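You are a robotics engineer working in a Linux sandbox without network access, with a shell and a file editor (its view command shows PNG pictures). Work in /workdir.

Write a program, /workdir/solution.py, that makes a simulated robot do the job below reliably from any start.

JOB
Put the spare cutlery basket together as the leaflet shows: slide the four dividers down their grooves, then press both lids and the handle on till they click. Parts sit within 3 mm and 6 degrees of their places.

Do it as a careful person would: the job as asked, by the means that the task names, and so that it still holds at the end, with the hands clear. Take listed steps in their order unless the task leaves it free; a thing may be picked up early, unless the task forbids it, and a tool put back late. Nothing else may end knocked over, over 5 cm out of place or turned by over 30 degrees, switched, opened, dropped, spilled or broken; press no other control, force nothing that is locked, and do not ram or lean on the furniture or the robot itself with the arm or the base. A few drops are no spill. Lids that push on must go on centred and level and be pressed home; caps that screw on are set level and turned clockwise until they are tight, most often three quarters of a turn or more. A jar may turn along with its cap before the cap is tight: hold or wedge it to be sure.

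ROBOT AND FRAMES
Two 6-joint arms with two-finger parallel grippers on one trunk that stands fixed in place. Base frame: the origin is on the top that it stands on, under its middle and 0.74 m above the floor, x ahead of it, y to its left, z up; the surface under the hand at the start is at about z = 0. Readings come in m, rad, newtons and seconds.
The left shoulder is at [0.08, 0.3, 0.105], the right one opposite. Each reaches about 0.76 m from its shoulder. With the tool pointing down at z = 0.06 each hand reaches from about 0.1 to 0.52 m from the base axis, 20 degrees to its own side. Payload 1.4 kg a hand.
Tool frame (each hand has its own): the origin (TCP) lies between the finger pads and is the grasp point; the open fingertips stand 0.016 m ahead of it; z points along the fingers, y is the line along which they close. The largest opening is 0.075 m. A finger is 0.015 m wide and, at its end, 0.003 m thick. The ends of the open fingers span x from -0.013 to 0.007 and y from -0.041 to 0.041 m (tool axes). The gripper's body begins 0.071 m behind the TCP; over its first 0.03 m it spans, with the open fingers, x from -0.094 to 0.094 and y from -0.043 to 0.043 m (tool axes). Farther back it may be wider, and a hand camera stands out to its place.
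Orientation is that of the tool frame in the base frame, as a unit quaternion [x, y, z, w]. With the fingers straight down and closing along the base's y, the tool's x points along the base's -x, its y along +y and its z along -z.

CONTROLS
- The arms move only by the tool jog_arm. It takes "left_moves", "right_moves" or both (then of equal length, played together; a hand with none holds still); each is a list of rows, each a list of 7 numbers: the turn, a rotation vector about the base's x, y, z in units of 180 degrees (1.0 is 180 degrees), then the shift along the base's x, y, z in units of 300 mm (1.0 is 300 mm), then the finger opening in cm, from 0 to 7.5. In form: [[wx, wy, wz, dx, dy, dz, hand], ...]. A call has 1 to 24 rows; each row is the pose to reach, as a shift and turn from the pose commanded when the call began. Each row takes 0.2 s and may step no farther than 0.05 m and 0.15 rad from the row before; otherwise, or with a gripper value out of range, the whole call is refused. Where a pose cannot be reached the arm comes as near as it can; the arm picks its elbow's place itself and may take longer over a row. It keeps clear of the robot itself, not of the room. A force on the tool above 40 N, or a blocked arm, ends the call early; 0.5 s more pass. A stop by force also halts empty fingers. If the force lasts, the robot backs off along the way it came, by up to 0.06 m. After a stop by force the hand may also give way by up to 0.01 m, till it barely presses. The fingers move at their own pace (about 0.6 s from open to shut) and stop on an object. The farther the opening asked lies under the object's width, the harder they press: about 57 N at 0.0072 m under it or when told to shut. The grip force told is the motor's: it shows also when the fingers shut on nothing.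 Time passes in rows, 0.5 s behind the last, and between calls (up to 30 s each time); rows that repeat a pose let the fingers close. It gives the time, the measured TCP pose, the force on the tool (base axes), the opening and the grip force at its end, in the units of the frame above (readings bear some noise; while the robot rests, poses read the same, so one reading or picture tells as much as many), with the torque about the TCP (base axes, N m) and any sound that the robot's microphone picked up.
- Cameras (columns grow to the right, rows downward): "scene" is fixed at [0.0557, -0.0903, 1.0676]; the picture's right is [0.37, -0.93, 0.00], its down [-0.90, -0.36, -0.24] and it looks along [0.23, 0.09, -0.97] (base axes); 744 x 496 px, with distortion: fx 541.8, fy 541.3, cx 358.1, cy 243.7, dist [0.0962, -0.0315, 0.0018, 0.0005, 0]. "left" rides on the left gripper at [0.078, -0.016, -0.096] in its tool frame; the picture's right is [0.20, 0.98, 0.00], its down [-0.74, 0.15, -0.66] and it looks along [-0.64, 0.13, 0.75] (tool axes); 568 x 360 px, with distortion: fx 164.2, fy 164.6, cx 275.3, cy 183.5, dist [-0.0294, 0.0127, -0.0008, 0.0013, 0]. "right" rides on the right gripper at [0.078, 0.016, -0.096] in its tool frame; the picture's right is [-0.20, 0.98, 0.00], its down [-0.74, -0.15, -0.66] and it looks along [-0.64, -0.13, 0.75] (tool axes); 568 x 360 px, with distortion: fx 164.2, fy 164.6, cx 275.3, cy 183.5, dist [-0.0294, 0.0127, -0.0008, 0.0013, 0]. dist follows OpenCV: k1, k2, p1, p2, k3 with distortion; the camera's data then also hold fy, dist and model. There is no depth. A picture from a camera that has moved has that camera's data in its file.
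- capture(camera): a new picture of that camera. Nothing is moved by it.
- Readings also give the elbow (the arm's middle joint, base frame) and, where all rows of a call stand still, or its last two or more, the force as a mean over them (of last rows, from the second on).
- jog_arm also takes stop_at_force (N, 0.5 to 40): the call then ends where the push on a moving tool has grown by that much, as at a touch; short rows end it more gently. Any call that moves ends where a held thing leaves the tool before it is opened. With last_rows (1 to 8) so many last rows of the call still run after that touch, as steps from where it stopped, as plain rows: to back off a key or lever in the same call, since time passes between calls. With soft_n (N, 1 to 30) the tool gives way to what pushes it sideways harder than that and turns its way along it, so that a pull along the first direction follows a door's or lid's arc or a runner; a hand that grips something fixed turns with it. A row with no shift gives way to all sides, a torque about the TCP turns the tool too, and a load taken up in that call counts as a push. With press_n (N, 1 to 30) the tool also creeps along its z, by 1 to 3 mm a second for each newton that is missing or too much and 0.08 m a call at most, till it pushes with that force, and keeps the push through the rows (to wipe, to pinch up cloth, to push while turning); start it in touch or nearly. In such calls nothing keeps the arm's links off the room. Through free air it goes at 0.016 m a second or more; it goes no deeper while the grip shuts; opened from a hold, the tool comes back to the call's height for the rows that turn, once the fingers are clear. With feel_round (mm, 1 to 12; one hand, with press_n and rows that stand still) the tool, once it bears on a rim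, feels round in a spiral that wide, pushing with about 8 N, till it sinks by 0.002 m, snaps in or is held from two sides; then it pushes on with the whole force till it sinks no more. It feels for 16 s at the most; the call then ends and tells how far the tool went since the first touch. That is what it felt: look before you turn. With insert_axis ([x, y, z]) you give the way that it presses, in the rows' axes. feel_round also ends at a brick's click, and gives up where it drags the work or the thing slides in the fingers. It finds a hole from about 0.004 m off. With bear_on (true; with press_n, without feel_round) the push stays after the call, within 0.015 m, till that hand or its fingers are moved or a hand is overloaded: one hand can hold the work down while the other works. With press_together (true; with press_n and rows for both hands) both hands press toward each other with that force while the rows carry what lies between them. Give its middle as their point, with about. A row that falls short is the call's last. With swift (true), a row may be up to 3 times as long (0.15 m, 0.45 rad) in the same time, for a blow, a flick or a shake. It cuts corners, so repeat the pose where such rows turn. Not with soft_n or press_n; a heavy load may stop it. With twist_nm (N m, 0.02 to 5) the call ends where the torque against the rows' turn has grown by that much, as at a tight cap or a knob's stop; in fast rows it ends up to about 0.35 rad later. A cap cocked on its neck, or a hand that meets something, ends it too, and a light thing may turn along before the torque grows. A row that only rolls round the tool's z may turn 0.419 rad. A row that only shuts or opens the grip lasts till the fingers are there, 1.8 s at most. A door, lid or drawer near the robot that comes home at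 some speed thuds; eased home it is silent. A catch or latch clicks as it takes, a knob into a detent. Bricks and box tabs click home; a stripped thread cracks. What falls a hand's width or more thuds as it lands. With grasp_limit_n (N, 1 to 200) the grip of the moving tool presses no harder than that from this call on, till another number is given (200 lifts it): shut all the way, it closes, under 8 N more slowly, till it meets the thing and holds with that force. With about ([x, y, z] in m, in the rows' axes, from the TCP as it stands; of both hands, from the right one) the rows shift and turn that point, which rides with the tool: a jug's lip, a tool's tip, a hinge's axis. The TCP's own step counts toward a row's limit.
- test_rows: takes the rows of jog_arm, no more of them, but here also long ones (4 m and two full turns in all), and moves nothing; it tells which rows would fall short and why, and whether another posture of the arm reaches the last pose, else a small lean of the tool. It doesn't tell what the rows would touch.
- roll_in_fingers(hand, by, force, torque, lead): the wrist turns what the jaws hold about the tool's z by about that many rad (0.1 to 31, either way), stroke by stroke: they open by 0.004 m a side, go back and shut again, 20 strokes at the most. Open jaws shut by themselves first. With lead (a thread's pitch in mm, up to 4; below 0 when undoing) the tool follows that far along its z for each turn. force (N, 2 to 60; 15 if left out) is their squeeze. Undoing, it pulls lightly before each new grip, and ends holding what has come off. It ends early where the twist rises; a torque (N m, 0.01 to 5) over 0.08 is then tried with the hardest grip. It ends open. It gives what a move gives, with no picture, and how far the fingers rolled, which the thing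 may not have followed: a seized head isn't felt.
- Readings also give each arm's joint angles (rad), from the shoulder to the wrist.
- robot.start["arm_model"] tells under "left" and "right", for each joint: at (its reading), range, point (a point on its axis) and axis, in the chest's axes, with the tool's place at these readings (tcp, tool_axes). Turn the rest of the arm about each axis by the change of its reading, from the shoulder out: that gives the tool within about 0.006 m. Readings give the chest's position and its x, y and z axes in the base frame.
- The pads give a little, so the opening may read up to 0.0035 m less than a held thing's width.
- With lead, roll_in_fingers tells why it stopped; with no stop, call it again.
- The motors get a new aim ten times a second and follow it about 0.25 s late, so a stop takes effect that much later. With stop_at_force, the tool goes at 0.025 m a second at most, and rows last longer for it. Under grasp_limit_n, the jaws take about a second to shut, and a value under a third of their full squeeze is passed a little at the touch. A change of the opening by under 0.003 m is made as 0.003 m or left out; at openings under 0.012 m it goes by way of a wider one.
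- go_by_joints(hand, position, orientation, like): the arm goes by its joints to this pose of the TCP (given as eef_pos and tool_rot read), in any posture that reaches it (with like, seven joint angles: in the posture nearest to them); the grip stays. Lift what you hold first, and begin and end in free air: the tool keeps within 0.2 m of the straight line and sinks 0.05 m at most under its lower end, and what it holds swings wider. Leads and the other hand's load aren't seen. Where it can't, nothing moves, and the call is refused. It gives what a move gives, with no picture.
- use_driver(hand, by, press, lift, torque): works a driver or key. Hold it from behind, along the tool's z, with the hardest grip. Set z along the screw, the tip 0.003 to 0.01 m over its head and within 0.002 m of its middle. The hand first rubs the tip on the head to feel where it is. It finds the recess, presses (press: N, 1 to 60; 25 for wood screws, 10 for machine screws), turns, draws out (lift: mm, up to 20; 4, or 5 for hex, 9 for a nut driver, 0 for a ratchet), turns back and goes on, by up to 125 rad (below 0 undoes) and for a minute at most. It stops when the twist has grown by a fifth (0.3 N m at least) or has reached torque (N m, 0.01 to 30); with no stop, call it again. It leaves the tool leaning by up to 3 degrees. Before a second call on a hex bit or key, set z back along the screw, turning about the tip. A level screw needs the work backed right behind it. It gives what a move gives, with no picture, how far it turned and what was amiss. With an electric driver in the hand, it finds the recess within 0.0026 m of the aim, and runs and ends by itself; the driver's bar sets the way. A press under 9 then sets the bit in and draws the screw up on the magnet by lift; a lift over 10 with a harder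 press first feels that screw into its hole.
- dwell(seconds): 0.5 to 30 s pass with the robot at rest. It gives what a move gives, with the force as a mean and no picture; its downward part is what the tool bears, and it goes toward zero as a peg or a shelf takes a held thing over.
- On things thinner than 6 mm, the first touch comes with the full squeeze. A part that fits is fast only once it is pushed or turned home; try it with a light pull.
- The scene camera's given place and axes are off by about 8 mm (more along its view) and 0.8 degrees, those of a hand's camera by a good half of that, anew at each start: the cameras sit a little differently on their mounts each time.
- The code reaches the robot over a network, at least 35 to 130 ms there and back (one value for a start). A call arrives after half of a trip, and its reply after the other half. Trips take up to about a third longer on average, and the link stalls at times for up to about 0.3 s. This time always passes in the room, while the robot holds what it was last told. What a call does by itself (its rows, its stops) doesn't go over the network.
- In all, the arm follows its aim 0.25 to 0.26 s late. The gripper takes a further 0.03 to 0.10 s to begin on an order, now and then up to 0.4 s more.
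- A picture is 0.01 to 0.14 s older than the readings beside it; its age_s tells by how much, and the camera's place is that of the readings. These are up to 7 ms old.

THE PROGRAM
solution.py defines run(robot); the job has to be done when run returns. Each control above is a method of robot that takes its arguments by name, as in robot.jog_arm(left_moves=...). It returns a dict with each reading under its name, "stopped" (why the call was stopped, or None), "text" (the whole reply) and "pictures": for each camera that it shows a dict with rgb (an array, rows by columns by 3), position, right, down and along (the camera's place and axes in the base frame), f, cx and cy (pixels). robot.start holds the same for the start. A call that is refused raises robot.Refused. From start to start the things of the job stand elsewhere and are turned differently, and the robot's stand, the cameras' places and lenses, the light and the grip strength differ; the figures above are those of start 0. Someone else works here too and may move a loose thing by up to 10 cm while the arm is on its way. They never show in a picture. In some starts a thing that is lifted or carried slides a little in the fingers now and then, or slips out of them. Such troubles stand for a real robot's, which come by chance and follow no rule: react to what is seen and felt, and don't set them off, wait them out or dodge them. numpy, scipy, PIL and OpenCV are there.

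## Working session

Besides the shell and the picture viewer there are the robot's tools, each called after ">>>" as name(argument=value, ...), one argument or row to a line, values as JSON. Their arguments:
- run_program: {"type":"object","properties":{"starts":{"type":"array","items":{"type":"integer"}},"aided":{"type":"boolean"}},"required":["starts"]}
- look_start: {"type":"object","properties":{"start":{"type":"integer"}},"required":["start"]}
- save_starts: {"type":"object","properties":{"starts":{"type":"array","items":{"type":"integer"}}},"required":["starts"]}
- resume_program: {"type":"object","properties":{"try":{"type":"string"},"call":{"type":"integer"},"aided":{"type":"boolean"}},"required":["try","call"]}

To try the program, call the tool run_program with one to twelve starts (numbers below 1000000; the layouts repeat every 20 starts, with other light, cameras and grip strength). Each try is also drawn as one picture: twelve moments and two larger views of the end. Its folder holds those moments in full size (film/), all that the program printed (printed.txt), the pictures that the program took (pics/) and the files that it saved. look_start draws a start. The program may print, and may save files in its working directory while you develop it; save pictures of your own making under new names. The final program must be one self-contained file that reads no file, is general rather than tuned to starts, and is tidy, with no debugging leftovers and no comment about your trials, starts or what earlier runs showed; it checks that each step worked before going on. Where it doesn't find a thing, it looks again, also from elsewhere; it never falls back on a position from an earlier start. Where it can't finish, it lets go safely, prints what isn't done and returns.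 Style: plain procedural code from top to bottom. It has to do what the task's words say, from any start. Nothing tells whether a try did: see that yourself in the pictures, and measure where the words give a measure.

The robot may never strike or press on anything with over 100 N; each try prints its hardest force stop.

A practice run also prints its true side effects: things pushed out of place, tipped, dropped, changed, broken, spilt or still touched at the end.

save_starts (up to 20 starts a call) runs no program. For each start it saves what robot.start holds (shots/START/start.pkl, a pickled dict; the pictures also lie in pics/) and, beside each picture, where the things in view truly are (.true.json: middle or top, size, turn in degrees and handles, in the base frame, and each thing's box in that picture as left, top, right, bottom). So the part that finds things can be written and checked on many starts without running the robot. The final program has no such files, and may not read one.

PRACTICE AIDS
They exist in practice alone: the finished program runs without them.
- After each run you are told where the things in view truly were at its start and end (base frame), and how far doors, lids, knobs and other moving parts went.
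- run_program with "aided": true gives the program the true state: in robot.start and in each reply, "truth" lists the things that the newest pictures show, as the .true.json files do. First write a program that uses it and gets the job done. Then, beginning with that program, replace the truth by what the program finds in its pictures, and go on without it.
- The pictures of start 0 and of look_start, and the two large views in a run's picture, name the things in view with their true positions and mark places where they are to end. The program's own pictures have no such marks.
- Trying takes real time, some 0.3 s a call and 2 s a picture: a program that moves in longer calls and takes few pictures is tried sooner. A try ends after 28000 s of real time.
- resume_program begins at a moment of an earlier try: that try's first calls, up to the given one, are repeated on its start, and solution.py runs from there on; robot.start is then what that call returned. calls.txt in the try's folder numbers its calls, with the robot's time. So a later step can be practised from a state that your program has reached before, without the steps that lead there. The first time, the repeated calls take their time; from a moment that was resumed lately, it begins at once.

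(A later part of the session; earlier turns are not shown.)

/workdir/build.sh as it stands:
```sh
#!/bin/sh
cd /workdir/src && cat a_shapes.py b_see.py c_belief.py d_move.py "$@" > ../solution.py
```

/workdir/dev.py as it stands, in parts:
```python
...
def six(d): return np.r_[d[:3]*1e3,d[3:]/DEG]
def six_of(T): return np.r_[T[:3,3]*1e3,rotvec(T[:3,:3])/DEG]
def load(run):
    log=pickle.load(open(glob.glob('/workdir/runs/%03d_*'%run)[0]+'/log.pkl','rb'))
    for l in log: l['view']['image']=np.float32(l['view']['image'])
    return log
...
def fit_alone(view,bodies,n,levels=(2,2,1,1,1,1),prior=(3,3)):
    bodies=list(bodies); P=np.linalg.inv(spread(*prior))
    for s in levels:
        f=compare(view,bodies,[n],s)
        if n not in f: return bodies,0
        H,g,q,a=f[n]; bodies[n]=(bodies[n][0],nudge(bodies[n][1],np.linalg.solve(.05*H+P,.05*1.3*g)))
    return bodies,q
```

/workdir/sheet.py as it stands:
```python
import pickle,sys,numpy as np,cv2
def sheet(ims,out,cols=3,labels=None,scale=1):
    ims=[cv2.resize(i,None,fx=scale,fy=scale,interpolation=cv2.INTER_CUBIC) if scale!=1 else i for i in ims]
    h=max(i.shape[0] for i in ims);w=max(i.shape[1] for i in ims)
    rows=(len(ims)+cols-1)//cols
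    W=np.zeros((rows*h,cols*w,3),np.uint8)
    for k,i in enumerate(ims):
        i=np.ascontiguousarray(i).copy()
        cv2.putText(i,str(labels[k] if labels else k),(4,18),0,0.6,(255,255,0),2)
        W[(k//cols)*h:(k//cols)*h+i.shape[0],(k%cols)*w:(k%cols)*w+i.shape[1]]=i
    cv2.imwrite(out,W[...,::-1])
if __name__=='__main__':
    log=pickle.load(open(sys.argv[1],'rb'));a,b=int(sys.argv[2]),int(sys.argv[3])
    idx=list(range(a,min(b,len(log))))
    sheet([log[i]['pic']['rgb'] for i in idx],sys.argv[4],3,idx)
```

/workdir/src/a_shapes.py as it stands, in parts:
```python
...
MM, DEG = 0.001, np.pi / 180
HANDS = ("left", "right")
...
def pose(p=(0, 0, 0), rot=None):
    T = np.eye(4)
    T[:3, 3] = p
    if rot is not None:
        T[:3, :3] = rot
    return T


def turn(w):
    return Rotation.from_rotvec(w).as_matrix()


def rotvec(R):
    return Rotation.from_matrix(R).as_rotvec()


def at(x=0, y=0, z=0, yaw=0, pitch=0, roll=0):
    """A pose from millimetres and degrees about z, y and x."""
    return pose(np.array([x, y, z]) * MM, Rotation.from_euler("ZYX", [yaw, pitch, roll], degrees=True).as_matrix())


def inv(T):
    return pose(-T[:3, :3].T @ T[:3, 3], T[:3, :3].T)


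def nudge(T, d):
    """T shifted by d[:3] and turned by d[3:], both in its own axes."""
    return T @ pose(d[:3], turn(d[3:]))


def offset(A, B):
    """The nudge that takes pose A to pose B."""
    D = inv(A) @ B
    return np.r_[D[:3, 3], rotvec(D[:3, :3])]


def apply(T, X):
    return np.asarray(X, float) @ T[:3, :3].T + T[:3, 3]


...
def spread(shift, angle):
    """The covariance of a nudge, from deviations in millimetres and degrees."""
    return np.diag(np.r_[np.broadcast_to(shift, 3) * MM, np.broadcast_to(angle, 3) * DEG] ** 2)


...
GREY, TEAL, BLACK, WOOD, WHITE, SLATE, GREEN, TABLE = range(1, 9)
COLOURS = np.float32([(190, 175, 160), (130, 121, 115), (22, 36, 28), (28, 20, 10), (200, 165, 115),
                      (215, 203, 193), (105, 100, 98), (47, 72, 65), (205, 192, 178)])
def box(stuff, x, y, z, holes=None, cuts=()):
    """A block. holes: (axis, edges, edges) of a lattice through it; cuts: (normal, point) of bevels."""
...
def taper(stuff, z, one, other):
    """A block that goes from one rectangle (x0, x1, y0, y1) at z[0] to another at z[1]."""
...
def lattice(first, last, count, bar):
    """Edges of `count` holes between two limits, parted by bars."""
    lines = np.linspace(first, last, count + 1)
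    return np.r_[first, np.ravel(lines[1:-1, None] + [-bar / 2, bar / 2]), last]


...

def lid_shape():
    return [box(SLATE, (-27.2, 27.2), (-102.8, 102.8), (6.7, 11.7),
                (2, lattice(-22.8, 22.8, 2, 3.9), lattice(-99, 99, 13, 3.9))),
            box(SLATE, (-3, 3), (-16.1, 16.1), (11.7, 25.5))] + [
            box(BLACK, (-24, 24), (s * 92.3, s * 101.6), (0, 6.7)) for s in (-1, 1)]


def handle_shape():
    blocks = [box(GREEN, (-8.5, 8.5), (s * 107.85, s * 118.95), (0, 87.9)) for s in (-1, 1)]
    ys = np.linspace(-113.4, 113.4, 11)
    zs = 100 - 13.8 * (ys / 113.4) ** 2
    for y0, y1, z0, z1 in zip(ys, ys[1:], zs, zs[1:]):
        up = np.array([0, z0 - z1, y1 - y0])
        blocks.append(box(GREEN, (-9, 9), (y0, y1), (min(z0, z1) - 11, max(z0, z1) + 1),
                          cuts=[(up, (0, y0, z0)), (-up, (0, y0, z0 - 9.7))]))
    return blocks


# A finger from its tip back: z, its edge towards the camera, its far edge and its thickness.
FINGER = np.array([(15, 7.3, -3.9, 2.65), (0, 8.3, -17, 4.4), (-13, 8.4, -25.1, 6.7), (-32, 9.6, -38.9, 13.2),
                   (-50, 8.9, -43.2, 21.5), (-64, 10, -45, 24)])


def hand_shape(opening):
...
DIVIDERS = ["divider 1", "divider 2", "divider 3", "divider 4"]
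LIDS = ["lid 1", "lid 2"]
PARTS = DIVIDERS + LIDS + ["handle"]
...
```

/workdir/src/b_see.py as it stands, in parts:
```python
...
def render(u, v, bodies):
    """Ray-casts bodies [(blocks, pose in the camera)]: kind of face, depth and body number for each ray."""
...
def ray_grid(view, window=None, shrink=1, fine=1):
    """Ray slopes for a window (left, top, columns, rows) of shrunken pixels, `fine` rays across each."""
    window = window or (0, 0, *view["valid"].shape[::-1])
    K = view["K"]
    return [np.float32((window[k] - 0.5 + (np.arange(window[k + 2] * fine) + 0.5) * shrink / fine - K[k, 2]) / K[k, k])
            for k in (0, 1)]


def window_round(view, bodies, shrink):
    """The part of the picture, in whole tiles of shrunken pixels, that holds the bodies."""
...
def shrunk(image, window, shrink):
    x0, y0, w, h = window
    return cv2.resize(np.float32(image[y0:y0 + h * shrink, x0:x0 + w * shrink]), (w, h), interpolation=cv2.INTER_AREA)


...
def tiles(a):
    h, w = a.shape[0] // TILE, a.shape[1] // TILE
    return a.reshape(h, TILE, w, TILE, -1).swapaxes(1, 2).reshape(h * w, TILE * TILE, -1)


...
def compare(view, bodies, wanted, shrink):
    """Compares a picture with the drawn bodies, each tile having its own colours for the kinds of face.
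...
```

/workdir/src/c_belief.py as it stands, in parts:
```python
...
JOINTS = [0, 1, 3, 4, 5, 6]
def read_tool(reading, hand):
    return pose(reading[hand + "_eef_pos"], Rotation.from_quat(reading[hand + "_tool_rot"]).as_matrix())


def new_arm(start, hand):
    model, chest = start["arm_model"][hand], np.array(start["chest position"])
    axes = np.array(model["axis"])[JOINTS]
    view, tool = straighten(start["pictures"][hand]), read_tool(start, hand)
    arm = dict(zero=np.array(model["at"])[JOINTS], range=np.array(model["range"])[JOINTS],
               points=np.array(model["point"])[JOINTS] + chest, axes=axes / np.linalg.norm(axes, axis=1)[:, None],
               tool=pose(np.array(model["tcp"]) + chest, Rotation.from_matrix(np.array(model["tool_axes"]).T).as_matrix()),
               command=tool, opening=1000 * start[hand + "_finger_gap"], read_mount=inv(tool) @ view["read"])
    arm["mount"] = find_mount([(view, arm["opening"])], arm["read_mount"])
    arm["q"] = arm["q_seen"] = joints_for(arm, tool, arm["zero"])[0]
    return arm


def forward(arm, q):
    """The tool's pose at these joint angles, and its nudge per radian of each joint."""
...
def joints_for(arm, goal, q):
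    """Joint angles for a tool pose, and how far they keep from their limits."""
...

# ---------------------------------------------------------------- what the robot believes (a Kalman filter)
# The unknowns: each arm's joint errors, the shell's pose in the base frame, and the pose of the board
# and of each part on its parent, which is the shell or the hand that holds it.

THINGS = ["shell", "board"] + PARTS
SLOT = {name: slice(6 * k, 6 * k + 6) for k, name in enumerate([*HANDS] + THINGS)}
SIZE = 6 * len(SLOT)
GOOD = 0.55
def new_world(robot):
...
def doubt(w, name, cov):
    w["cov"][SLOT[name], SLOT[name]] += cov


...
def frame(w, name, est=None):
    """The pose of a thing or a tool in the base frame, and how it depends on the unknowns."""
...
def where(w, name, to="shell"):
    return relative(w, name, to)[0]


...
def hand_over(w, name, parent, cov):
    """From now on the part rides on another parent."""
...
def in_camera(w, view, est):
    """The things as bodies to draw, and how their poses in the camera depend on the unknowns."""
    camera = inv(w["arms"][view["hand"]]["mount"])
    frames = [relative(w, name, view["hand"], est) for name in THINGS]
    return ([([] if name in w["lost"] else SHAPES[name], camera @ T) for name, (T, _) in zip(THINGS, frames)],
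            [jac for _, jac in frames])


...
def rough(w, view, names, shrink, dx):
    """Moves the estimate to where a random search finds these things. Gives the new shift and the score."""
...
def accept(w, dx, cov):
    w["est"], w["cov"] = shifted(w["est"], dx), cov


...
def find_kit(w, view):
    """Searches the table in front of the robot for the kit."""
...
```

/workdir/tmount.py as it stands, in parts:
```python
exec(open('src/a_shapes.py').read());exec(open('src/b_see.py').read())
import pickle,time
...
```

View /workdir/v/a.png

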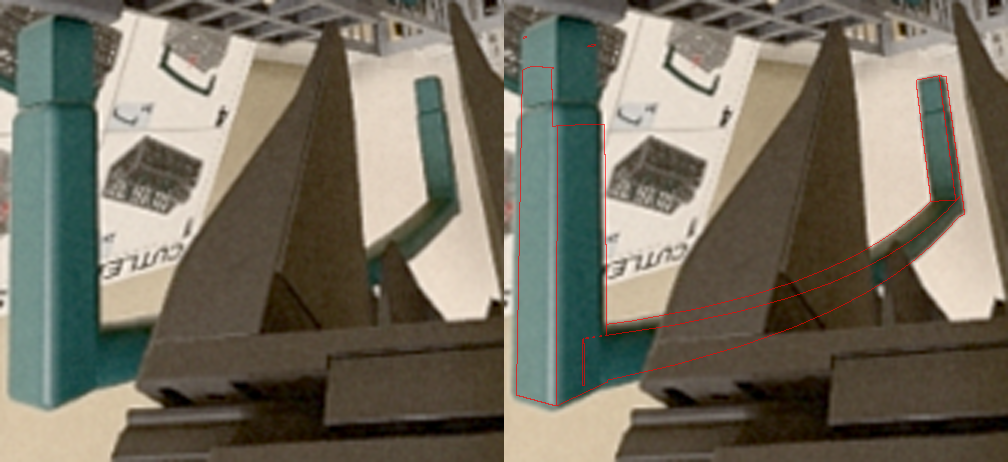

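```bash
cd /workdir; cat > pfit.py <<'EOF'
exec(open('dev.py').read())
def resid(view,bodies,window,busy=None,n=None):
    fine=4; label,depth,owner=render(*ray_grid(view,window,1,fine),bodies)
    kinds=np.arange(54)
    used=np.nonzero(np.bincount(label.ravel()))[0]
    cover=np.stack([cv2.resize(cv2.compare(label,int(k),cv2.CMP_EQ),tuple(map(int,window[2:])),interpolation=cv2.INTER_AREA) for k in used],-1)
    cover=cv2.GaussianBlur(np.float32(cover)/255,(0,0),.85).reshape(cover.shape)
    image=cv2.GaussianBlur(shrunk(view['image'],window,1),(0,0),.5); valid=shrunk(view['valid'],window,1)>.9
    if busy is None: busy=tiles((owner[2::4,2::4]==n)&valid).sum((1,2))>3
    valid,image,cover=(tiles(a)[busy] for a in(valid,image,cover)); cover=cover*valid; image=image*valid
    gram,mom=cover.swapaxes(1,2)@cover,cover.swapaxes(1,2)@image; eye=np.eye(len(used),dtype=np.float32)
    usual=np.linalg.solve(gram.sum(0)+eye,mom.sum(0)+COLOURS[used//6])
    col=np.linalg.solve(gram+.3*eye,mom+.3*usual)
    return image-cover@col,valid,busy
def pfit(views,make,p,iters=5,step=.4,sig=1.5):
    """views: list of (view,bodies,n)"""
    keys=list(p); x=np.array([p[k] for k in keys],float); x0=x.copy(); poses=[b[n][1] for v,b,n in views]
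    for it in range(iters):
        N=len(x)+6*len(views); H=np.zeros((N,N)); g=np.zeros(N); cost=[]
        for j,(v,b,n) in enumerate(views):
            def R(xx,T,busy):
                bb=list(b); bb[n]=(make(dict(zip(keys,xx))),T); return resid(v,bb,win,busy,n)
            win=window_round(v,[(make(dict(zip(keys,x))),poses[j])],1)
            r,valid,busy=R(x,poses[j],None); sq=(r**2).mean(2,keepdims=True)
            W=valid/np.sqrt(sq.sum(1,keepdims=True)/(valid.sum(1,keepdims=True)+1e-3)+6+sq/3)
            J=[(R(x+e,poses[j],busy)[0]-R(x-e,poses[j],busy)[0])/(2*step) for e in np.eye(len(x))*step]
            J+=[(R(x,nudge(poses[j],e),busy)[0]-R(x,nudge(poses[j],-e),busy)[0])/.6 for e in np.diag([3e-4]*3+[3e-3]*3)]
            J=np.array([(a*W).ravel() for a in J],float).T; idx=np.r_[np.arange(len(x)),len(x)+6*j+np.arange(6)]
            H[np.ix_(idx,idx)]+=.05*J.T@J; g[idx]-=.05*J.T@(r*W).ravel(); cost.append(np.sqrt(sq.sum()/valid.sum()))
        P=np.r_[np.ones(len(x))/sig**2,np.ones(6*len(views))/9]; g[:len(x)]-=(x-x0)/sig**2
        C=np.linalg.inv(H+np.diag(P)); d=C@g*1.4; x=x+d[:len(x)]
        poses=[nudge(T,d[len(x)+6*j:][:6]*np.r_[[1e-3]*3,[1e-2]*3]) for j,T in enumerate(poses)]
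        print(it,np.round(cost,1),' '.join('%s=%.2f'%kv for kv in zip(keys,x)),flush=True)
    print('sd',np.sqrt(np.diag(C))[:len(x)])
    for (v,b,n),T in zip(views,poses): print(six(offset(b[n][1],T)))
    return dict(zip(keys,x)),poses
EOF
cat > t2.py <<'EOF'
exec(open('pfit.py').read())
log=load(8); n=THINGS.index('lid 1'); views=[]
def make(p):
    L,Wd=103,p['w']
    bl=[box(SLATE,(-Wd,Wd),(-L,L),(p['z0'],p['z1']),(2,lattice(-p['hx'],p['hx'],2,p['bx']),lattice(-p['hy'],p['hy'],13,p['by']))),box(SLATE,(-3,3),(-p['ty'],p['ty']),(p['z1'],p['tz']))]
    c=p['c']
    for s in(-1,1):
        y=sorted([s*p['y0'],s*p['y1']])
        bl+=[box(SLATE,(-p['px'],p['px']),y,(c,p['z0'])),taper(SLATE,(0,c),(-p['px']+c,p['px']-c,y[0]+c,y[1]-c),(-p['px'],p['px'],*y))]
    return bl
p=dict(w=27.2,z0=6.7,z1=11.7,hx=22.8,bx=3.9,hy=99,by=3.9,ty=16.1,tz=25.5,c=2,y0=92.3,y1=101.6,px=24.5)
D=np.r_[np.array([-2.18,-2.95,-2.67])*MM,np.array([-1.45,.56,-.65])*DEG]
for i in (2,3,7,8,9,11):
    l=log[i]; w=l['after']; b,_=in_camera(w,l['view'],w['est'])
    if l['h']=='left': b[n]=(b[n][0],nudge(b[n][1],D))
    b[n]=(make(p),b[n][1]); b,q=fit_alone(l['view'],b,n); print(i,q); views.append((l['view'],b,n))
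p,poses=pfit(views,make,p,4)
for i,T in zip((2,3,7,8,9,11),poses):
    l=log[i]; w=l['after']; b,_=in_camera(w,l['view'],w['est']); print(i,six_of(inv(b[0][1])@T))
EOF
cat > t3.py <<'EOF'
exec(open('pfit.py').read())
log=load(8); n=THINGS.index('handle'); views=[]
def make(p):
    blocks=[]
    for s in(-1,1):
        y=s*113.5
        blocks+=[box(GREEN,(-p['lx'],p['lx']),(y-p['ly'],y+p['ly']),(p['pz'],p['top'])),box(GREEN,(-p['px'],p['px']),(y-p['py'],y+p['py']),(p['c'],p['pz'])),
          taper(GREEN,(0,p['c']),(-p['px']+p['c'],p['px']-p['c'],y-p['py']+p['c'],y+p['py']-p['c']),(-p['px'],p['px'],y-p['py'],y+p['py']))]
    ys = np.linspace(-113.4, 113.4, 11); zs = p['h'] - p['sag'] * (ys / 113.4) ** 2
    for y0, y1, z0, z1 in zip(ys, ys[1:], zs, zs[1:]):
        up = np.array([0, z0 - z1, y1 - y0])
        blocks.append(box(GREEN, (-p['bx'],p['bx']), (y0, y1), (min(z0, z1) - 12, max(z0, z1) + 1), cuts=[(up, (0, y0, z0)), (-up, (0, y0, z0 - p['t']))]))
    return blocks
p=dict(lx=8.8,ly=5.8,pz=21,top=88,px=8,py=5,c=1.2,h=100,sag=13.8,bx=9,t=9.7)
ids=(1,26,27,30,31,32,33,35)
for i in ids:
    l=log[i]; w=l['after']; w['lost']={'lid 1'}; b,_=in_camera(w,l['view'],w['est'])
    b[n]=(make(p),b[n][1]); b,q=fit_alone(l['view'],b,n); print(i,q); views.append((l['view'],b,n))
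p,poses=pfit(views,make,p,4)
for i,T in zip(ids,poses):
    l=log[i]; w=l['after']; b,_=in_camera(w,l['view'],w['est']); print(i,six_of(inv(b[0][1])@T))
EOF
(time python t2.py > o2.txt 2>&1) 2>&1 | grep real & python t3.py > o3.txt 2>&1; wait; cat o2.txt o3.txt
```

```text
real	2m57.877s
2 0.7799439155865309
3 0.8464246714120699
7 0.8239797201163336
8 0.8758646739036563
9 0.8620847125019641
11 0.8863944414942706
0 [12.   8.3 11.1 23.   7.3 11.4] w=27.09 z0=7.01 z1=11.62 hx=22.79 bx=4.13 hy=99.31 by=3.75 ty=15.66 tz=23.80 c=1.98 y0=92.13 y1=100.81 px=24.45
1 [12.3  8.1 10.2 22.4  7.5 10.6] w=27.04 z0=6.99 z1=11.57 hx=22.77 bx=4.15 hy=99.49 by=3.66 ty=15.57 tz=24.07 c=1.77 y0=92.31 y1=100.87 px=24.41
2 [12.3  8.1 10.1 22.2  7.9 10.5] w=27.06 z0=6.97 z1=11.50 hx=22.78 bx=4.16 hy=99.72 by=3.63 ty=15.38 tz=24.18 c=1.67 y0=92.48 y1=100.63 px=24.36
3 [12.5  8.1 10.  22.   7.6 10.5] w=27.08 z0=6.95 z1=11.43 hx=22.79 bx=4.17 hy=99.87 by=3.63 ty=15.21 tz=24.25 c=1.61 y0=92.61 y1=100.63 px=24.38
sd [0.03 0.04 0.03 0.02 0.03 0.07 0.02 0.29 0.39 0.06 0.07 0.14 0.13]
[-0.03  0.83 -1.05 -0.27  0.02  0.01]
[ 0.08  0.73 -0.46 -0.34 -0.43 -0.07]
[ 0.21  0.3  -0.47 -0.81 -0.04 -0.22]
[ 0.44  0.53  0.49 -0.03  0.26  0.15]
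[ 0.49  1.26 -0.41  0.27  0.15  0.05]
[ 0.16 -0.1   0.22  0.18  0.09 -0.17]
2 [  35.1  -279.32   -0.42   -0.07   -0.27    0.18]
3 [  35.09 -279.77    0.11   -0.17   -0.22    0.05]
7 [  31.87 -130.43  112.9    -0.93    0.52   -0.34]
8 [  31.5  -128.79  112.48   -1.61    0.81   -0.63]
9 [  29.84 -134.45  111.88   -2.27    0.71   -0.59]
11 [ 18.35 -98.51 110.72  -1.8    0.57  -0.18]
1 0.9539513917111638
26 0.9022193373755858
27 0.9220316194003383
30 0.8116040662824625
31 0.8110260153483403
32 0.8181706869734868
33 0.7205045569058348
35 0.9376165579038187
0 [ 8.2  6.6  6.3  7.9 17.2 23.2 22.  22.4] lx=8.87 ly=5.27 pz=22.37 top=88.05 px=7.92 py=5.00 c=0.73 h=99.85 sag=13.39 bx=8.93 t=9.88
1 [ 8.1  6.5  6.3  8.  17.1 22.7 23.3 22.2] lx=8.87 ly=5.13 pz=23.78 top=88.23 px=7.80 py=5.12 c=0.88 h=99.91 sag=13.16 bx=8.91 t=9.91
2 [ 8.2  6.5  6.3  7.9 17.  22.3 21.8 23.4] lx=8.86 ly=5.06 pz=23.88 top=88.03 px=7.78 py=5.15 c=0.70 h=99.69 sag=13.10 bx=8.90 t=9.93
3 [ 8.2  6.5  6.3  7.9 17.1 22.6 22.6 23.3] lx=8.88 ly=5.03 pz=24.05 top=88.20 px=7.76 py=5.10 c=1.42 h=99.91 sag=13.05 bx=8.88 t=9.91
sd [0.03 0.04 0.52 0.19 0.08 0.1  0.31 0.19 0.15 0.03 0.12]
[-1.64 -3.71  0.4   0.01  0.58 -0.12]
[ 0.39  0.93  1.18 -0.26 -0.54 -0.03]
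[-0.3  -0.03  0.47 -0.08  0.21  0.11]
[-1.73  0.57  0.16 -0.19  1.05 -0.06]
[ 0.83  0.3  -0.22 -0.07 -0.45  0.09]
[-1.02 -0.62  0.38 -0.39  0.36 -0.29]
[-0.29 -1.16  0.37 -0.17  0.02  0.12]
[-1.55 -1.22 -0.22 -0.12 -0.04 -0.55]
1 [145.14 242.26  -0.56  -0.8    0.77   0.21]
26 [143.52 242.39  -0.88  -0.48   1.7   -0.22]
27 [144.93 242.85  -0.63   0.68   0.87   0.13]
30 [ 27.06   1.62 111.77   0.32   2.15   0.1 ]
31 [ 30.22   5.95 109.79  -0.15   0.74   0.06]
32 [ 28.72   2.45 110.72   0.37   0.32   0.15]
33 [ 30.63  11.69 106.96  -0.44   0.63  -1.29]
35 [ 16.89  12.2  102.06   0.58  -1.21   2.86]
```

```bash
cd /workdir; sed -n '489,506p' runs/008*/printed.txt | grep "^  l t" | cut -c1-200; cat > t1.py <<'EOF'
exec(open('dev.py').read())
log=load(8)
np.set_printoptions(precision=3)
for i in (40,42,44,46):
    w=log[i]['w']; arm=w['arms']['left']; r=w['reading']
    T=read_tool(r,'left'); q=joints_for(arm,T,arm['q'])[0]; qc=joints_for(arm,arm['command'],q)[0]
    J=forward(arm,q)[1]; R=T[:3,:3]; F=np.r_[R.T@r['left_contact_force'],R.T@r['left_wrist_torque']]
    print(i,r['left_contact_force'],r['left_wrist_torque'],'dq',q-qc,'tau',J.T@F,'k',(J.T@F)/(q-qc))
print(arm['axes'],arm['points'],arm['range'],arm['tool'][:3,3],q)
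EOF
python t1.py
```

```text
  l t160 [  0.3  30.2 195. ] lag [ 0.3  1.8  5.5 -0.2 -0.6  0.4] F [0.7, 0.4, 3.2] gap 0.0178 59.0  
  l t161 [ -0.2  31.1 192.5] lag [-0.2  2.7 10.  -1.1 -0.9  0.3] F [0.6, 0.9, 5.6] gap 0.0178 58.8  
  l t167 [ -2.1  30.7 188.4] lag [-2.1  2.4 16.  -2.1 -0.9 -0.1] F [-0.3, 2.9, 7.2] gap 0.0178 58.9  
  l t168 [ -2.9  31.3 186.4] lag [-2.9  3.  24.  -2.6 -0.9 -0. ] F [0.2, 3.1, 11.3] gap 0.0178 59.1  
  l t175 [ -3.4  31.  186.1] lag [-3.4  2.7 34.  -4.1 -1.7  0.1] F [-0.6, 2.3, 16.0] gap 0.0178 59.2  
  l t176 [ -4.2  30.6 184.5] lag [-4.2  2.4 42.5 -5.3 -2.2  0.2] F [-2.0, 4.6, 18.7] gap 0.0178 59.4  
  l t178 [ -3.8  29.7 181.4] lag [-3.8  1.4 49.5 -6.1 -2.5  0.4] F [-2.3, 7.2, 21.9] gap 0.0178 59.7  
  l t180 [ -4.5  30.4 178.8] lag [-4.5  2.2 56.9 -6.8 -2.6  0.5] F [-3.1, 10.4, 25.3] gap 0.0178 59.1  
  l t185 [ -4.9  30.3 187.6] lag [-4.9  1.9 19.3 -3.4  0.1 -0.1] F [-2.7, 7.4, 4.2] gap 0.0178 58.9  
  l t186 [ -1.2  29.7 173.4] lag [-1.2  1.3  4.7 -1.   0.6  0.2] F [0.2, 0.4, 1.3] gap 0.0448 0.2  
  l t188 [ -0.9  29.8 212.5] lag [ 0.3  0.1 -0.9 -0.3  0.1 -0.1] F [-1.2, 0.0, -2.3] gap 0.0448 0.0  
40 [1.1, -1.7, 1.9] [0.05, -0.04, 0.08] dq [-0.005 -0.    -0.008  0.003  0.002 -0.001] tau [-0.09  -0.365 -0.861 -0.583  0.048  0.002] k [  16.835 6219.366  107.223 -198.188   21.135   -1.835]
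42 [0.6, 0.9, 5.6] [-0.1, 0.02, 0.07] dq [-0.004 -0.022 -0.012  0.008  0.001  0.001] tau [-0.407 -1.906 -1.761 -0.39  -0.001  0.042] k [109.06   88.354 150.176 -48.203  -0.869  76.909]
44 [0.2, 3.1, 11.3] [0.12, 0.2, 0.02] dq [-0.006 -0.037 -0.046  0.036 -0.016  0.   ] tau [-0.636 -3.63  -3.022 -0.12  -0.044  0.101] k [104.011  99.096  65.804  -3.318   2.785 319.285]
46 [-3.1, 10.4, 25.3] [0.2, 0.4, -0.02] dq [-0.01  -0.1   -0.088  0.061 -0.031  0.016] tau [-0.951 -8.62  -6.533  0.27  -0.374  0.282] k [92.568 86.279 73.959  4.397 11.903 17.802]
[[ 0.     0.    -1.   ]
 [ 0.009  1.     0.   ]
 [ 0.009  1.     0.   ]
 [ 0.009  1.     0.   ]
 [ 1.    -0.009 -0.016]
 [ 0.016  0.005  1.   ]] [[0.06  0.3   0.064]
 [0.08  0.3   0.105]
 [0.102 0.299 0.368]
 [0.354 0.297 0.359]
 [0.392 0.297 0.285]
 [0.352 0.297 0.25 ]] [[-2.583  3.019]
 [-1.536  2.059]
 [ 0.035  3.054]
 [-1.536  1.536]
 [ 0.035  3.107]
 [-2.059  2.059]] [0.306 0.297 0.12 ] [ 0.923 -0.088  1.665  1.005  1.253 -0.532]
```

```bash
cd /workdir; cut -c1-190 runs/007*/printed.txt | head -40
```

```text
  l t5 [ 19.6 201.  208. ] lag [-0.4  1.   0.   0.1 -0.3  0.3] F [-2.3, 2.4, -3.4] gap 0.0751 0.0  
  r t10 [  21.  -200.3  207.7] lag [ 1.  -0.3 -0.3 -0.2  0.1 -0.2] F [1.1, -0.1, -0.2] gap 0.0751 0.1  
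kit True [243.1 -21.5  22.    0.    0.    1. ]
  look 1 right 1.9s jump [ 3.5 -2.5 -3.5 -1.3 -1.3  1.3] s:0.77 b:0.79 d4:0.84 l1:0.76 l2:0.86 h:0.94
  l t33 [ 65.6 383.5 129.8] lag [15.7  3.6  0.2  1.5 -3.8  0.2] F [-0.2, -1.5, 0.3] gap 0.0659 0.1  
  look 2 left 1.8s jump [-2.4  2.1 -0.3 -0.3 -1.3  0.1] s:0.83 b:0.82 d1:0.93 d2:0.90 d3:0.67 d4:0.72 l2:0.91 h:0.91
  l t37 [ 52.  367.3  98.7] lag [ 1.8  1.2 -1.4 -0.1  0.2 -0.1] F [1.1, 2.4, 0.7] gap 0.0659 0.0  
  look 3 left 1.2s jump [ 1.2  0.5 -0.6 -0.3  0.2 -0.2] s:0.78 b:0.84 d1:0.89 d2:0.85 d3:0.76 d4:0.91 l2:0.90 h:0.88
  l t40 [ 51.8 365.7  75.3] lag [ 1.9  0.2  0.3 -0.   0.   0.1] F [1.2, 1.0, 1.2] gap 0.0659 0.0  
  look 4 left 1.4s jump [ 0.1  0.1 -0.3 -0.  -0.1  0.1] s:0.82 b:0.83 d1:0.87 d2:0.63 d3:0.88 h:0.79
[-0.6  1.4 -0.3  0.   0.1  0.1]
  l t43 [ 51.4 365.8  75.1] lag [ 1.4  0.1 -0.1 -0.   0.   0.1] F [0.3, 0.4, 0.5] gap 0.0486 22.9  
48.599999999999994
  look 5 left 1.4s jump [-0.1  0.  -0.1  0.   0.   0.1] s:0.78 b:0.82 d1:0.86 d2:0.57 d3:0.87 h:0.77 ('divider 1', array([ 50.6, 364.6,   0.6,  -1.5,   0.3,  -0.1]))
  l t46 [ 50.8 365.7 104.5] lag [-0.1  0.6 -2.8 -0.2  0.2  0.1] F [0.1, 0.9, -1.3] gap 0.0486 22.1  
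  look 6 left 1.2s jump [ 0.2  0.1  0.4  0.  -0.  -0.1] s:0.77 b:0.82 d1:0.91 d2:0.89 d3:0.89 d4:0.91 l2:0.87 h:0.90 ('divider 1', array([ 49.5, 365.3,  29.3,  -0.3,   0.5,  -0.1]))
  l t52 [-15.3 179.6 180.4] lag [-0.3 -0.4  0.4  0.2  0.3 -0.1] F [-0.6, 2.2, -2.5] gap 0.0486 22.6  
  look 7 left 2.1s jump [ 3.4  1.6  1.1 -0.6  0.9 -0.1] s:0.88 b:0.75 d1:0.93 d3:0.88 d4:0.85 l2:0.88 h:0.90 ('divider 1', array([-14.6, 184.5, 103.7,   1.2,   0.1,   0. ]))
  r t56 [-19.4 -89.5 149.9] lag [ 0.5  0.5 -0.1  0.   0.   0.2] F [1.9, 0.7, 1.5] gap 0.0751 0.1  
  l t58 [  0.3  98.3 204.3] lag [ 0.6  0.1 -0.3 -0.   0.1 -0.2] F [0.0, 1.1, -1.3] gap 0.0486 22.5  
  look 8 left 2.1s jump [ 1.1  0.6 -0.1 -0.2  0.4 -0. ] s:0.76 b:0.78 d1:0.92 h:0.89 ('divider 1', array([  0.6, 101.3, 130.2,  -0.2,  -0.2,   0.3]))
  look 9 right 2.1s jump [ 2.6  3.8 -2.5 -0.1  0.2 -0.1] s:0.70 b:0.76 d1:0.69 l2:0.77 h:0.94 ('divider 1', array([  0.6, 101.2, 130.1,  -0.2,  -0.2,   0.3]))
  l t64 [ -0.3  58.9 203.8] lag [-0.3  1.6 -0.3  0.  -0.   0.2] F [-1.5, 3.4, -4.2] gap 0.0486 23.1  
  look 10 left 2.2s jump [ 0.6  0.4  0.2 -0.   0.3  0.1] s:0.77 b:0.74 d1:0.91 l2:0.85 h:0.76 ('divider 1', array([ -0.5,  62. , 129.8,   0.2,  -0. ,  -0.1]))
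  look 11 right 1.2s jump [ 0. -0. -0.  0.  0. -0.] s:0.70 b:0.77 d1:0.76 l2:0.78 h:0.95 ('divider 1', array([ -0.5,  61.9, 129.7,   0.3,  -0. ,  -0.1]))
  l t69 [ 25.8  35.6 181.9] lag [-1.5  2.4 -2.2  0.5  0.1 -0. ] F [-1.4, 1.3, -1.1] gap 0.0486 22.3  
  look 12 left 1.1s jump [-0.8 -0.7  0.2  0.2  0.   0.2] s:0.80 b:0.81 d1:0.92 l2:0.91 ('divider 1', array([ 24.1,  37.5, 108.3,   0.7,  -0. ,  -0.5]))
  look 13 right 1.2s jump [ 0.  0. -0. -0.  0. -0.] s:0.70 b:0.77 d1:0.81 l2:0.77 h:0.93 ('divider 1', array([ 24.3,  37.4, 108.1,   0.8,   0.1,  -0.5]))
  l t72 [ 27.   33.9 169.1] lag [-0.4  0.1 -3.5  0.6  0.3 -0.1] F [0.8, -2.3, 1.2] gap 0.0486 23.0  
  look 14 left 1.3s jump [ 0.   0.2  0.3 -0.   0.  -0. ] s:0.81 b:0.74 d1:0.93 l2:0.92 h:0.78 ('divider 1', array([26.2, 36.2, 94.9,  0.9,  0.3,  0.2]))
  look 15 right 1.0s jump [ 0.  0. -0. -0.  0. -0.] s:0.69 b:0.77 d1:0.83 l2:0.77 h:0.93 ('divider 1', array([26.3, 36. , 94.8,  1. ,  0.3,  0.1]))
  l t76 [ 27.6  34.2 165.8] lag [ 0.2 -0.  -1.8  0.3 -0.1  0.3] F [1.1, -2.0, 2.2] gap 0.0486 23.3  
  look 16 left 1.1s jump [-0.1 -0.3 -0.3  0.  -0.   0. ] s:0.81 b:0.78 d1:0.92 l2:0.93 h:0.80 ('divider 1', array([26.9, 36.3, 92.1,  0.3,  0.2,  0.3]))
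  look 17 right 1.0s jump [ 0.  0. -0. -0.  0. -0.] s:0.69 b:0.76 d1:0.84 l2:0.78 h:0.93 ('divider 1', array([27. , 36.1, 91.8,  0.4,  0.2,  0.3]))
  l t80 [ 27.   34.7 161.1] lag [-0.3  0.3 -1.5  0.4  0.3  0.3] F [0.9, -1.5, 0.5] gap 0.0486 23.0  
  l t81 [ 27.   35.1 152.9] lag [-0.2  0.7 -1.7  0.4  0.3  0.3] F [1.0, -1.2, 1.3] gap 0.0486 22.4  
  l t83 [ 27.8  34.8 143.8] lag [ 0.5  0.4 -0.9  0.3  0.2  0.4] F [1.9, -1.8, 0.5] gap 0.0486 22.8  
  l t84 [ 27.2  34.9 128.6] lag [-0.   0.5 -1.1  0.3  0.2  0.4] F [1.1, -1.7, 1.1] gap 0.0486 22.9  
  l t86 [ 26.6  35.  111.4] lag [-0.6  0.7 -1.2  0.3  0.2  0.4] F [1.0, -1.3, 0.6] gap 0.0486 22.8  
  look 18 left 2.3s jump [-0.3  1.1  0.4 -0.1  0.  -0. ] s:0.81 b:0.65 d1:0.82 l2:0.86 h:0.57 ('divider 1', array([27.3, 35.8, 36.5,  0.6,  0.1,  0.9]))
```

```bash
cd /workdir; python - <<'EOF'
import re
s=open('src/a_shapes.py').read()
a=s.index('def lid_shape'); b=s.index('# A finger from')
s=s[:a]+'''def lid_shape():
    blocks = [box(SLATE, (-27.1, 27.1), (-103, 103), (7, 11.5),
                  (2, lattice(-22.8, 22.8, 2, 4.15), lattice(-99.8, 99.8, 13, 3.65))),
              box(SLATE, (-3, 3), (-15.3, 15.3), (11.5, 24.5))]
    for y in (-96.7, 96.7):
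        plug = np.array([-24.4, 24.4, y - 4.1, y + 4.1])
        blocks += [box(SLATE, plug[:2], plug[2:], (1.6, 7)), taper(SLATE, (0, 1.6), plug + [1.6, -1.6, 1.6, -1.6], plug)]
    return blocks


def handle_shape():
    blocks = [box(GREEN, (-x, x), (y - half, y + half), z) for y in (-113.5, 113.5)
              for x, half, z in ((7.8, 5, (0, 23)), (8.9, 5.3, (23, 88.1)))]
    ys = np.linspace(-113.5, 113.5, 11)
    zs = 99.9 - 13.1 * (ys / 113.5) ** 2
    for y0, y1, z0, z1 in zip(ys, ys[1:], zs, zs[1:]):
        up = np.array([0, z0 - z1, y1 - y0])
        blocks.append(box(GREEN, (-8.9, 8.9), (y0, y1), (min(z0, z1) - 11, max(z0, z1) + 1),
                          cuts=[(up, (0, y0, z0)), (-up, (0, y0, z0 - 9.9))]))
    return blocks


'''+s[b:]
s+='''SEATS = dict(zip(PARTS, [at(x, y, 4) for y in (36, -36) for x in (27.5, -27.5)]
                 + [at(-27.5, 0, 83), at(27.5, 0, 83), at(0, 0, 67)]))
'''
open('src/a_shapes.py','w').write(s)
s=open('src/c_belief.py').read()
s=s.replace('command=tool, opening','command=tool, bias=np.zeros(6), opening')
s=s.replace('''

# ---------------------------------------------------------------- what the robot believes''','''

def nearest_joints(arm, goal, q):
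    """Joint angles within their limits for a tool pose; where that can't be had, the tool leans."""
    lo, hi = (arm["range"] + [0.03, -0.03]).T
    weights, q = np.array([1, 1, 1, 0.02, 0.02, 0.02]), np.clip(q, lo, hi)
    for _ in range(30):
        T, jac = forward(arm, q)
        jac, miss, free = jac * weights[:, None], offset(T, goal) * weights, np.ones(6)
        for _ in range(2):
            step = np.linalg.solve((jac * free).T @ (jac * free) + 1e-6 * np.eye(6), (jac * free).T @ miss)
            free *= ~((q <= lo) & (step < 0) | (q >= hi) & (step > 0))
        q = np.clip(q + step * min(1, 0.3 / np.abs(step).max()), lo, hi)
        if np.abs(step).max() < 1e-4:
            break
    return q


# ---------------------------------------------------------------- what the robot believes''')
open('src/c_belief.py','w').write(s)
EOF
cat > src/d_move.py <<'EOF'

# ---------------------------------------------------------------- moving and looking

OTHER = {"left": "right", "right": "left"}
INWARD = {"left": -90, "right": 90}
STIFFNESS = np.array([80, 80, 80, 10, 10, 10])  # of the joints, N m per rad


def tool_at(x, y, z, yaw, lean):
    """A tool that points down, turned by yaw, with its fingers leaning away from its camera."""
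    return at(x, y, z, yaw, 180 - lean)


def raised(T, z):
    return at(z=z) @ T


def millimetres(T):
    return T[:3, 3] / MM


def joints_to(w, hand, goal):
    """The joint readings at which the tool truly has this pose (shell's frame), and their room to the limits."""
    arm = w["arms"][hand]
    q, room = joints_for(arm, w["est"]["shell"] @ goal, arm["q"] + w["est"][hand])
    q = q - w["est"][hand]
    return q, np.minimum(q - arm["range"][:, 0], arm["range"][:, 1] - q).min() if room > -1 else -1


def as_read(w, hand, goal):
    """What the robot will read when the tool truly has this pose in the shell's frame."""
    arm, goal = w["arms"][hand], w["est"]["shell"] @ goal
    q = nearest_joints(arm, goal, arm["q"] + w["est"][hand])
    return forward(arm, q - w["est"][hand])[0] @ inv(forward(arm, q)[0]) @ goal


def drive(w, hand, goals, opening=None, step=25, **options):
    """Commands the tool in straight lines through poses as the robot reads them. False if it was stopped."""
    arm = w["arms"][hand]
    arm["opening"] = arm["opening"] if opening is None else opening
    path, T, q = [arm["command"]], arm["command"], arm["q"]
    for goal in goals:
        shift, spin = goal[:3, 3] - T[:3, 3], rotvec(goal[:3, :3] @ T[:3, :3].T)
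        count = int(max(np.linalg.norm(shift) / (step * MM), np.linalg.norm(spin) / 0.09)) + 1
        for share in np.arange(1, count + 1) / count:
            q = nearest_joints(arm, pose(T[:3, 3] + share * shift, turn(share * spin) @ T[:3, :3]), q)
            last, jump = path[-1], offset(path[-1], forward(arm, q)[0])
            parts = int(max(np.linalg.norm(jump[:3]) / 0.045, np.linalg.norm(jump[3:]) / 0.12)) + 1
            path += [nudge(last, jump * k / parts) for k in range(1, parts + 1)]
        path.append(path[-1])
        T = goal
    path = path[1:] + [path[-1]]
    for first in range(0, len(path), 24):
        T, part = arm["command"], path[first:first + 24]
        rows = [[*rotvec(row[:3, :3] @ T[:3, :3].T) / np.pi, *(row[:3, 3] - T[:3, 3]) / 0.3,
                 min(arm["opening"], 75) / 10] for row in part]
        reply = w["reading"] = w["robot"].jog_arm(**{hand + "_moves": rows}, **options)
        arm["q"] = joints_for(arm, read_tool(reply, hand), np.array(reply[hand + "_joint angles"])[JOINTS])[0]
        if reply["stopped"] or "out of reach" in reply["text"]:
            arm["command"] = read_tool(reply, hand)
            return False
        arm["command"] = part[-1]
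    return True


def go(w, hand, *goals, **options):
    w["arms"][hand]["bias"] = np.zeros(6)
    return drive(w, hand, [as_read(w, hand, goal) for goal in goals], **options)


def aim(w, hand, goal, force=0, point=None, **options):
    """A short, exact move that makes up for the joints' friction. With a force, the soft joints are
    wound up so that the tool, held up at this pose, presses straight down on the point."""
    arm = w["arms"][hand]
    q = joints_to(w, hand, goal)[0]
    push = goal[:3, :3].T @ [0, 0, -force]
    lever = np.zeros(3) if point is None else apply(inv(goal), point)
    wound = forward(arm, q)[1].T @ np.r_[push, np.cross(lever, push)] / STIFFNESS
    done = drive(w, hand, [forward(arm, q + arm["bias"] + wound)[0]], **{"step": 10, **options})
    if not force:
        arm["bias"] = np.clip(arm["bias"] + 0.7 * (q - arm["q"]), -0.02, 0.02)
    return done


def grip(w, hand, opening, **options):
    drive(w, hand, [w["arms"][hand]["command"]], opening=opening, **options)
    return 1000 * w["reading"][hand + "_finger_gap"]


def look(w, hand, sharp=False):
    return match(w, snap(w, hand), sharp)
EOF
cat > src/e_job.py <<'EOF'

# ---------------------------------------------------------------- the job

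KINDS = {**dict.fromkeys(DIVIDERS, dict(hand="left", hold=(0, 0, 75), opening=66, width=49, squeeze=25)),
         **dict.fromkeys(LIDS, dict(hand="right", hold=(0, 0, 30.5), opening=30, width=5, squeeze=200)),
         "handle": dict(hand="left", hold=(0, 20, 101), opening=45, width=18, squeeze=200)}


def begin(robot):
    w = new_world(robot)
    for hand in HANDS:
        x, y, _ = millimetres(w["arms"][hand]["command"])
        side = 1 if hand == "left" else -1
        drive(w, hand, [tool_at(x, y, 145, 0, 8), tool_at(x, y, 200, 0, 25), tool_at(300, side * 200, 230, -side * 55, 30)])
    print('kit', find_kit(w, snap(w, "left")), six_of(w['est']['shell']))
    look(w, "right", True)
    return w


def choose_hold(w, name):
    kind, tried = KINDS[name], []
    hand, seat = kind["hand"], SEATS[name]
    for lean in range(10, 46, 3):
        hold = tool_at(*kind["hold"], INWARD[hand], lean)
        stops = [where(w, name), raised(where(w, name), 25), raised(seat, 97 - millimetres(seat)[2])]
        room = min(joints_to(w, hand, T @ hold)[1] for T in stops)
        tried.append((min(room, 0.15) - abs(lean - (15 if name in LIDS else 25)) * 0.002, lean, room, hold))
    best = max(tried, key=lambda t: t[0])
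    print(name, 'lean', best[1:3])
    return best[3]


def travel(w, hand, goal, **options):
    here = where(w, hand)
    go(w, hand, *[raised(T, max(0, 135 - millimetres(T)[2])) for T in (here, goal)], goal, **options)


def fetch(w, name):
    kind = KINDS[name]
    hand, hold = kind["hand"], choose_hold(w, name)
    travel(w, hand, raised(where(w, name) @ hold, 50), opening=kind["opening"])
    for height in (22, 0):
        fits = look(w, hand)
        if not fits or fits[name][0] < GOOD:
            print('NOT THERE', name)
            return False
        aim(w, hand, raised(where(w, name) @ hold, height))
    look(w, hand, True)
    aim(w, hand, where(w, name) @ hold)
    gap = grip(w, hand, 0, grasp_limit_n=kind["squeeze"])
    if abs(gap - kind["width"]) > 3:
        print('NO GRIP', name)
        return False
    hand_over(w, name, hand, spread((1.5, 0.7, 0.5), 1))
    look(w, hand, True)
    return True


def check(w, name, sharp=True):
    hand = w["parent"][name]
    if abs(1000 * w["reading"][hand + "_finger_gap"] - KINDS[name]["width"]) > 3:
        print("DROPPED", name)
        raise RuntimeError
    view = snap(w, hand)
    fits = match(w, view, sharp)
    if not fits or fits[name][0] < 0.7:
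        print("SLIPPED?", name)
        doubt(w, name, spread(5, 6))
        dx = rough(w, view, [name], 2, np.zeros(SIZE))[0]
        dx, cov, fits = fine(w, view, THINGS, (2, 2, 2, 1, 1, 1), dx)
        print(fits[name], six(dx[SLOT[name]]))
        if fits[name][0] > 0.7:
            accept(w, dx, cov)


def hover(w, name, heights, watcher=None):
    hand, seat = w["parent"][name], SEATS[name]
    for k, z in enumerate([*heights, *[heights[-1]] * 4]):
        goal = raised(seat, z - millimetres(seat)[2])
        aim(w, hand, goal @ where(w, hand, name))
        check(w, name)
        if watcher:
            look(w, watcher, True)
        miss = offset(goal, where(w, name))
        if k >= len(heights) - 1 and np.abs(miss[:2]).max() < 0.6 * MM and np.abs(miss[3:]).max() < 0.6 * DEG:
            break


def lower(w, name, heights):
    hand, seat = w["parent"][name], SEATS[name]
    for z in heights:
        aim(w, hand, raised(seat, z - millimetres(seat)[2]) @ where(w, hand, name))


def let_go(w, name, opening):
    hand = w["parent"][name]
    grip(w, hand, opening)
    hand_over(w, name, "shell", spread(0.5, 0.5))
    go(w, hand, raised(where(w, hand), 30))


def put_divider(w, name):
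    hand = "left"
    y = millimetres(where(w, name))[1]
    H = where(w, hand, name)
    go(w, hand, raised(where(w, hand), 32), step=12)
    check(w, name, False)
    go(w, hand, at(-15, y, 32) @ H, at(-15, min(y, 230), 50) @ H, at(-15, 170, 104) @ H, raised(SEATS[name], 104) @ H)
    check(w, name, False)
    hover(w, name, (100, 94))
    lower(w, name, (88, 82, 74, 60, 38))
    check(w, name, False)
    let_go(w, name, 60)
    w["est"][name] = SEATS[name]
    doubt(w, name, spread((0.5, 0.5, 2), 0.5))
    look(w, hand, True)
    print(name, 'at', six_of(where(w, name)))


def press(w, name, z, watcher=None):
    hand, seat = w["parent"][name], SEATS[name]
    for force in (5, 10, 15, 20, 25, 30):
        aim(w, hand, raised(seat, z - millimetres(seat)[2]) @ where(w, hand, name), force, seat[:3, 3])
        if force in (10, 20, 30):
            doubt(w, hand, np.eye(6) * (0.3 * DEG) ** 2)
            check(w, name)
            if watcher:
                look(w, watcher, True)
    aim(w, hand, where(w, hand), 1)


def put_lid(w, name):
    hand = "right"
    H = where(w, hand, name)
    go(w, hand, raised(where(w, hand), 30), step=12)
    check(w, name, False)
    go(w, hand, raised(where(w, hand), 88), raised(SEATS[name], 35) @ H)
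    check(w, name, False)
    hover(w, name, (102, 94))
    lower(w, name, (90, 87, 84))
    check(w, name)
    press(w, name, 83)
    let_go(w, name, 30)
    look(w, hand, True)
    print(name, 'at', six_of(where(w, name)))


def put_handle(w, name):
    hand = "left"
    H = where(w, hand, name)
    go(w, hand, raised(where(w, hand), 28), step=12)
    check(w, name, False)
    go(w, hand, at(110, 120, 70) @ H, at(110, 40, 110) @ H, at(0, 0, 112) @ H)
    check(w, name, False)
    go(w, "right", tool_at(-40, -130, 135, 45, 30), opening=75)
    look(w, "right", True)
    hover(w, name, (102, 94), "right")
    lower(w, name, (90, 86, 80, 74))
    check(w, name)
    look(w, "right", True)
    press(w, name, 67, "right")
    let_go(w, name, 45)
    look(w, "right", True)
    print(name, 'at', six_of(where(w, name)))


def run(robot):
    w = begin(robot)
    for name in TODO:
        if name == "lid 1":
            travel(w, "left", tool_at(20, 200, 190, -70, 30))
        if name == "handle":
            travel(w, "right", tool_at(0, -200, 170, 70, 25))
        if not fetch(w, name):
            return
        (put_divider if name in DIVIDERS else put_lid if name in LIDS else put_handle)(w, name)

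TODO = PARTS[4:]
EOF
cat > src/z_dev.py <<'EOF'

# ---- development hooks
import pickle, time, copy, traceback
np.set_printoptions(precision=1, suppress=True, linewidth=220)
LOG=[]; T00=time.time(); LAST={}
def six(d): return np.r_[d[:3]*1e3,d[3:]/DEG]
def six_of(T): return np.r_[T[:3,3]*1e3,rotvec(T[:3,:3])/DEG]
def fmt(v): return '['+' '.join('%.1f'%x for x in v)+']'
def short(n): return n[0]+(n[-1] if n[-1].isdigit() else '')
def bare(w): return copy.deepcopy({k:v for k,v in w.items() if k not in('robot','reading')}|dict(reading={k:v for k,v in w['reading'].items() if k not in('pictures',)}))
_snap,_match,_drive,_run=snap,match,drive,run
class Spy:
    def __init__(s,r): s.r=r; s.start=r.start; s.n=0
    def __getattr__(s,k):
        f=getattr(s.r,k)
        def call(**a):
            s.n+=1; out=f(**a)
            if out.get('truth'): LAST['truth']=out['truth']
            return out
        return call
def snap(w,hand):
    v=_snap(w,hand); LOG.append(dict(h=hand,call=w['robot'].n,truth=LAST.get('truth'),w=bare(w),view=dict(v,image=np.uint8(v['image']+.5)))); return v
def truth_of(w,n):
    tr=LAST.get('truth')
    if not tr: return ''
    tr=tr['things'] if isinstance(tr,dict) else tr
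    for t in tr:
        if t['name']=='basket shell': LAST['shell']=np.array(t['centre'])-[0,0,.045]
    mid=apply(where(w,n),[0,0,{'d':.039,'l':.013,'h':.051}[n[0]]])
    c=[(np.array(t['centre'])-LAST['shell']-mid,t) for t in tr if n.split()[0] in t['name']]
    if not c: return ''
    d,t=min(c,key=lambda x:np.linalg.norm(x[0]))
    return 'true%s yaw %.0f tilt %.0f'%(fmt(d*1e3),t['yaw']+90,t['tilt'])
def match(w,view,*a,**k):
    T0=where(w,view['hand']); t=time.time(); f=_match(w,view,*a,**k); LOG[-1]['after']=bare(w); LOG[-1]['fits']=f
    held=[n for n in PARTS if w['parent'][n] in HANDS]
    print('  look',len(LOG)-1,view['hand'][0],'j',fmt(six(offset(T0,where(w,view['hand'])))[:3]),f and ' '.join('%s:%.0f'%(short(n),100*x[0]) for n,x in f.items() if x[1]>150),*[short(n)+fmt(six_of(where(w,n)))+' '+truth_of(w,n) for n in held])
    return f
def drive(w,hand,goals,*a,**k):
    ok=_drive(w,hand,goals,*a,**k); r=w['reading']
    held=[n for n in PARTS if w['parent'][n]==hand]
    extra=[l for l in r['text'].split('\n') if not l.startswith(('t:','left_','right_','chest')) and 'joints allow' not in l]
    print(' ',hand[0],'#%d t%.0f'%(w['robot'].n,r['t']),*([short(n)+fmt(six_of(where(w,n))) for n in held] or [fmt(six_of(where(w,hand))[:3])]),'F',fmt(r[hand+'_contact_force']),'gap %.1f'%(1e3*r[hand+'_finger_gap']),*extra, '' if ok else 'STOP %s'%r['stopped'])
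    return ok
def run(robot):
    try: _run(Spy(robot))
    except Exception: traceback.print_exc(); print(traceback.format_exc())
    finally: pickle.dump(LOG,open('log.pkl','wb')); print('real time',time.time()-T00,'cpu',time.process_time())
EOF
./build.sh e_job.py z_dev.py; python -c "import solution"
```

```text
(no output)
```

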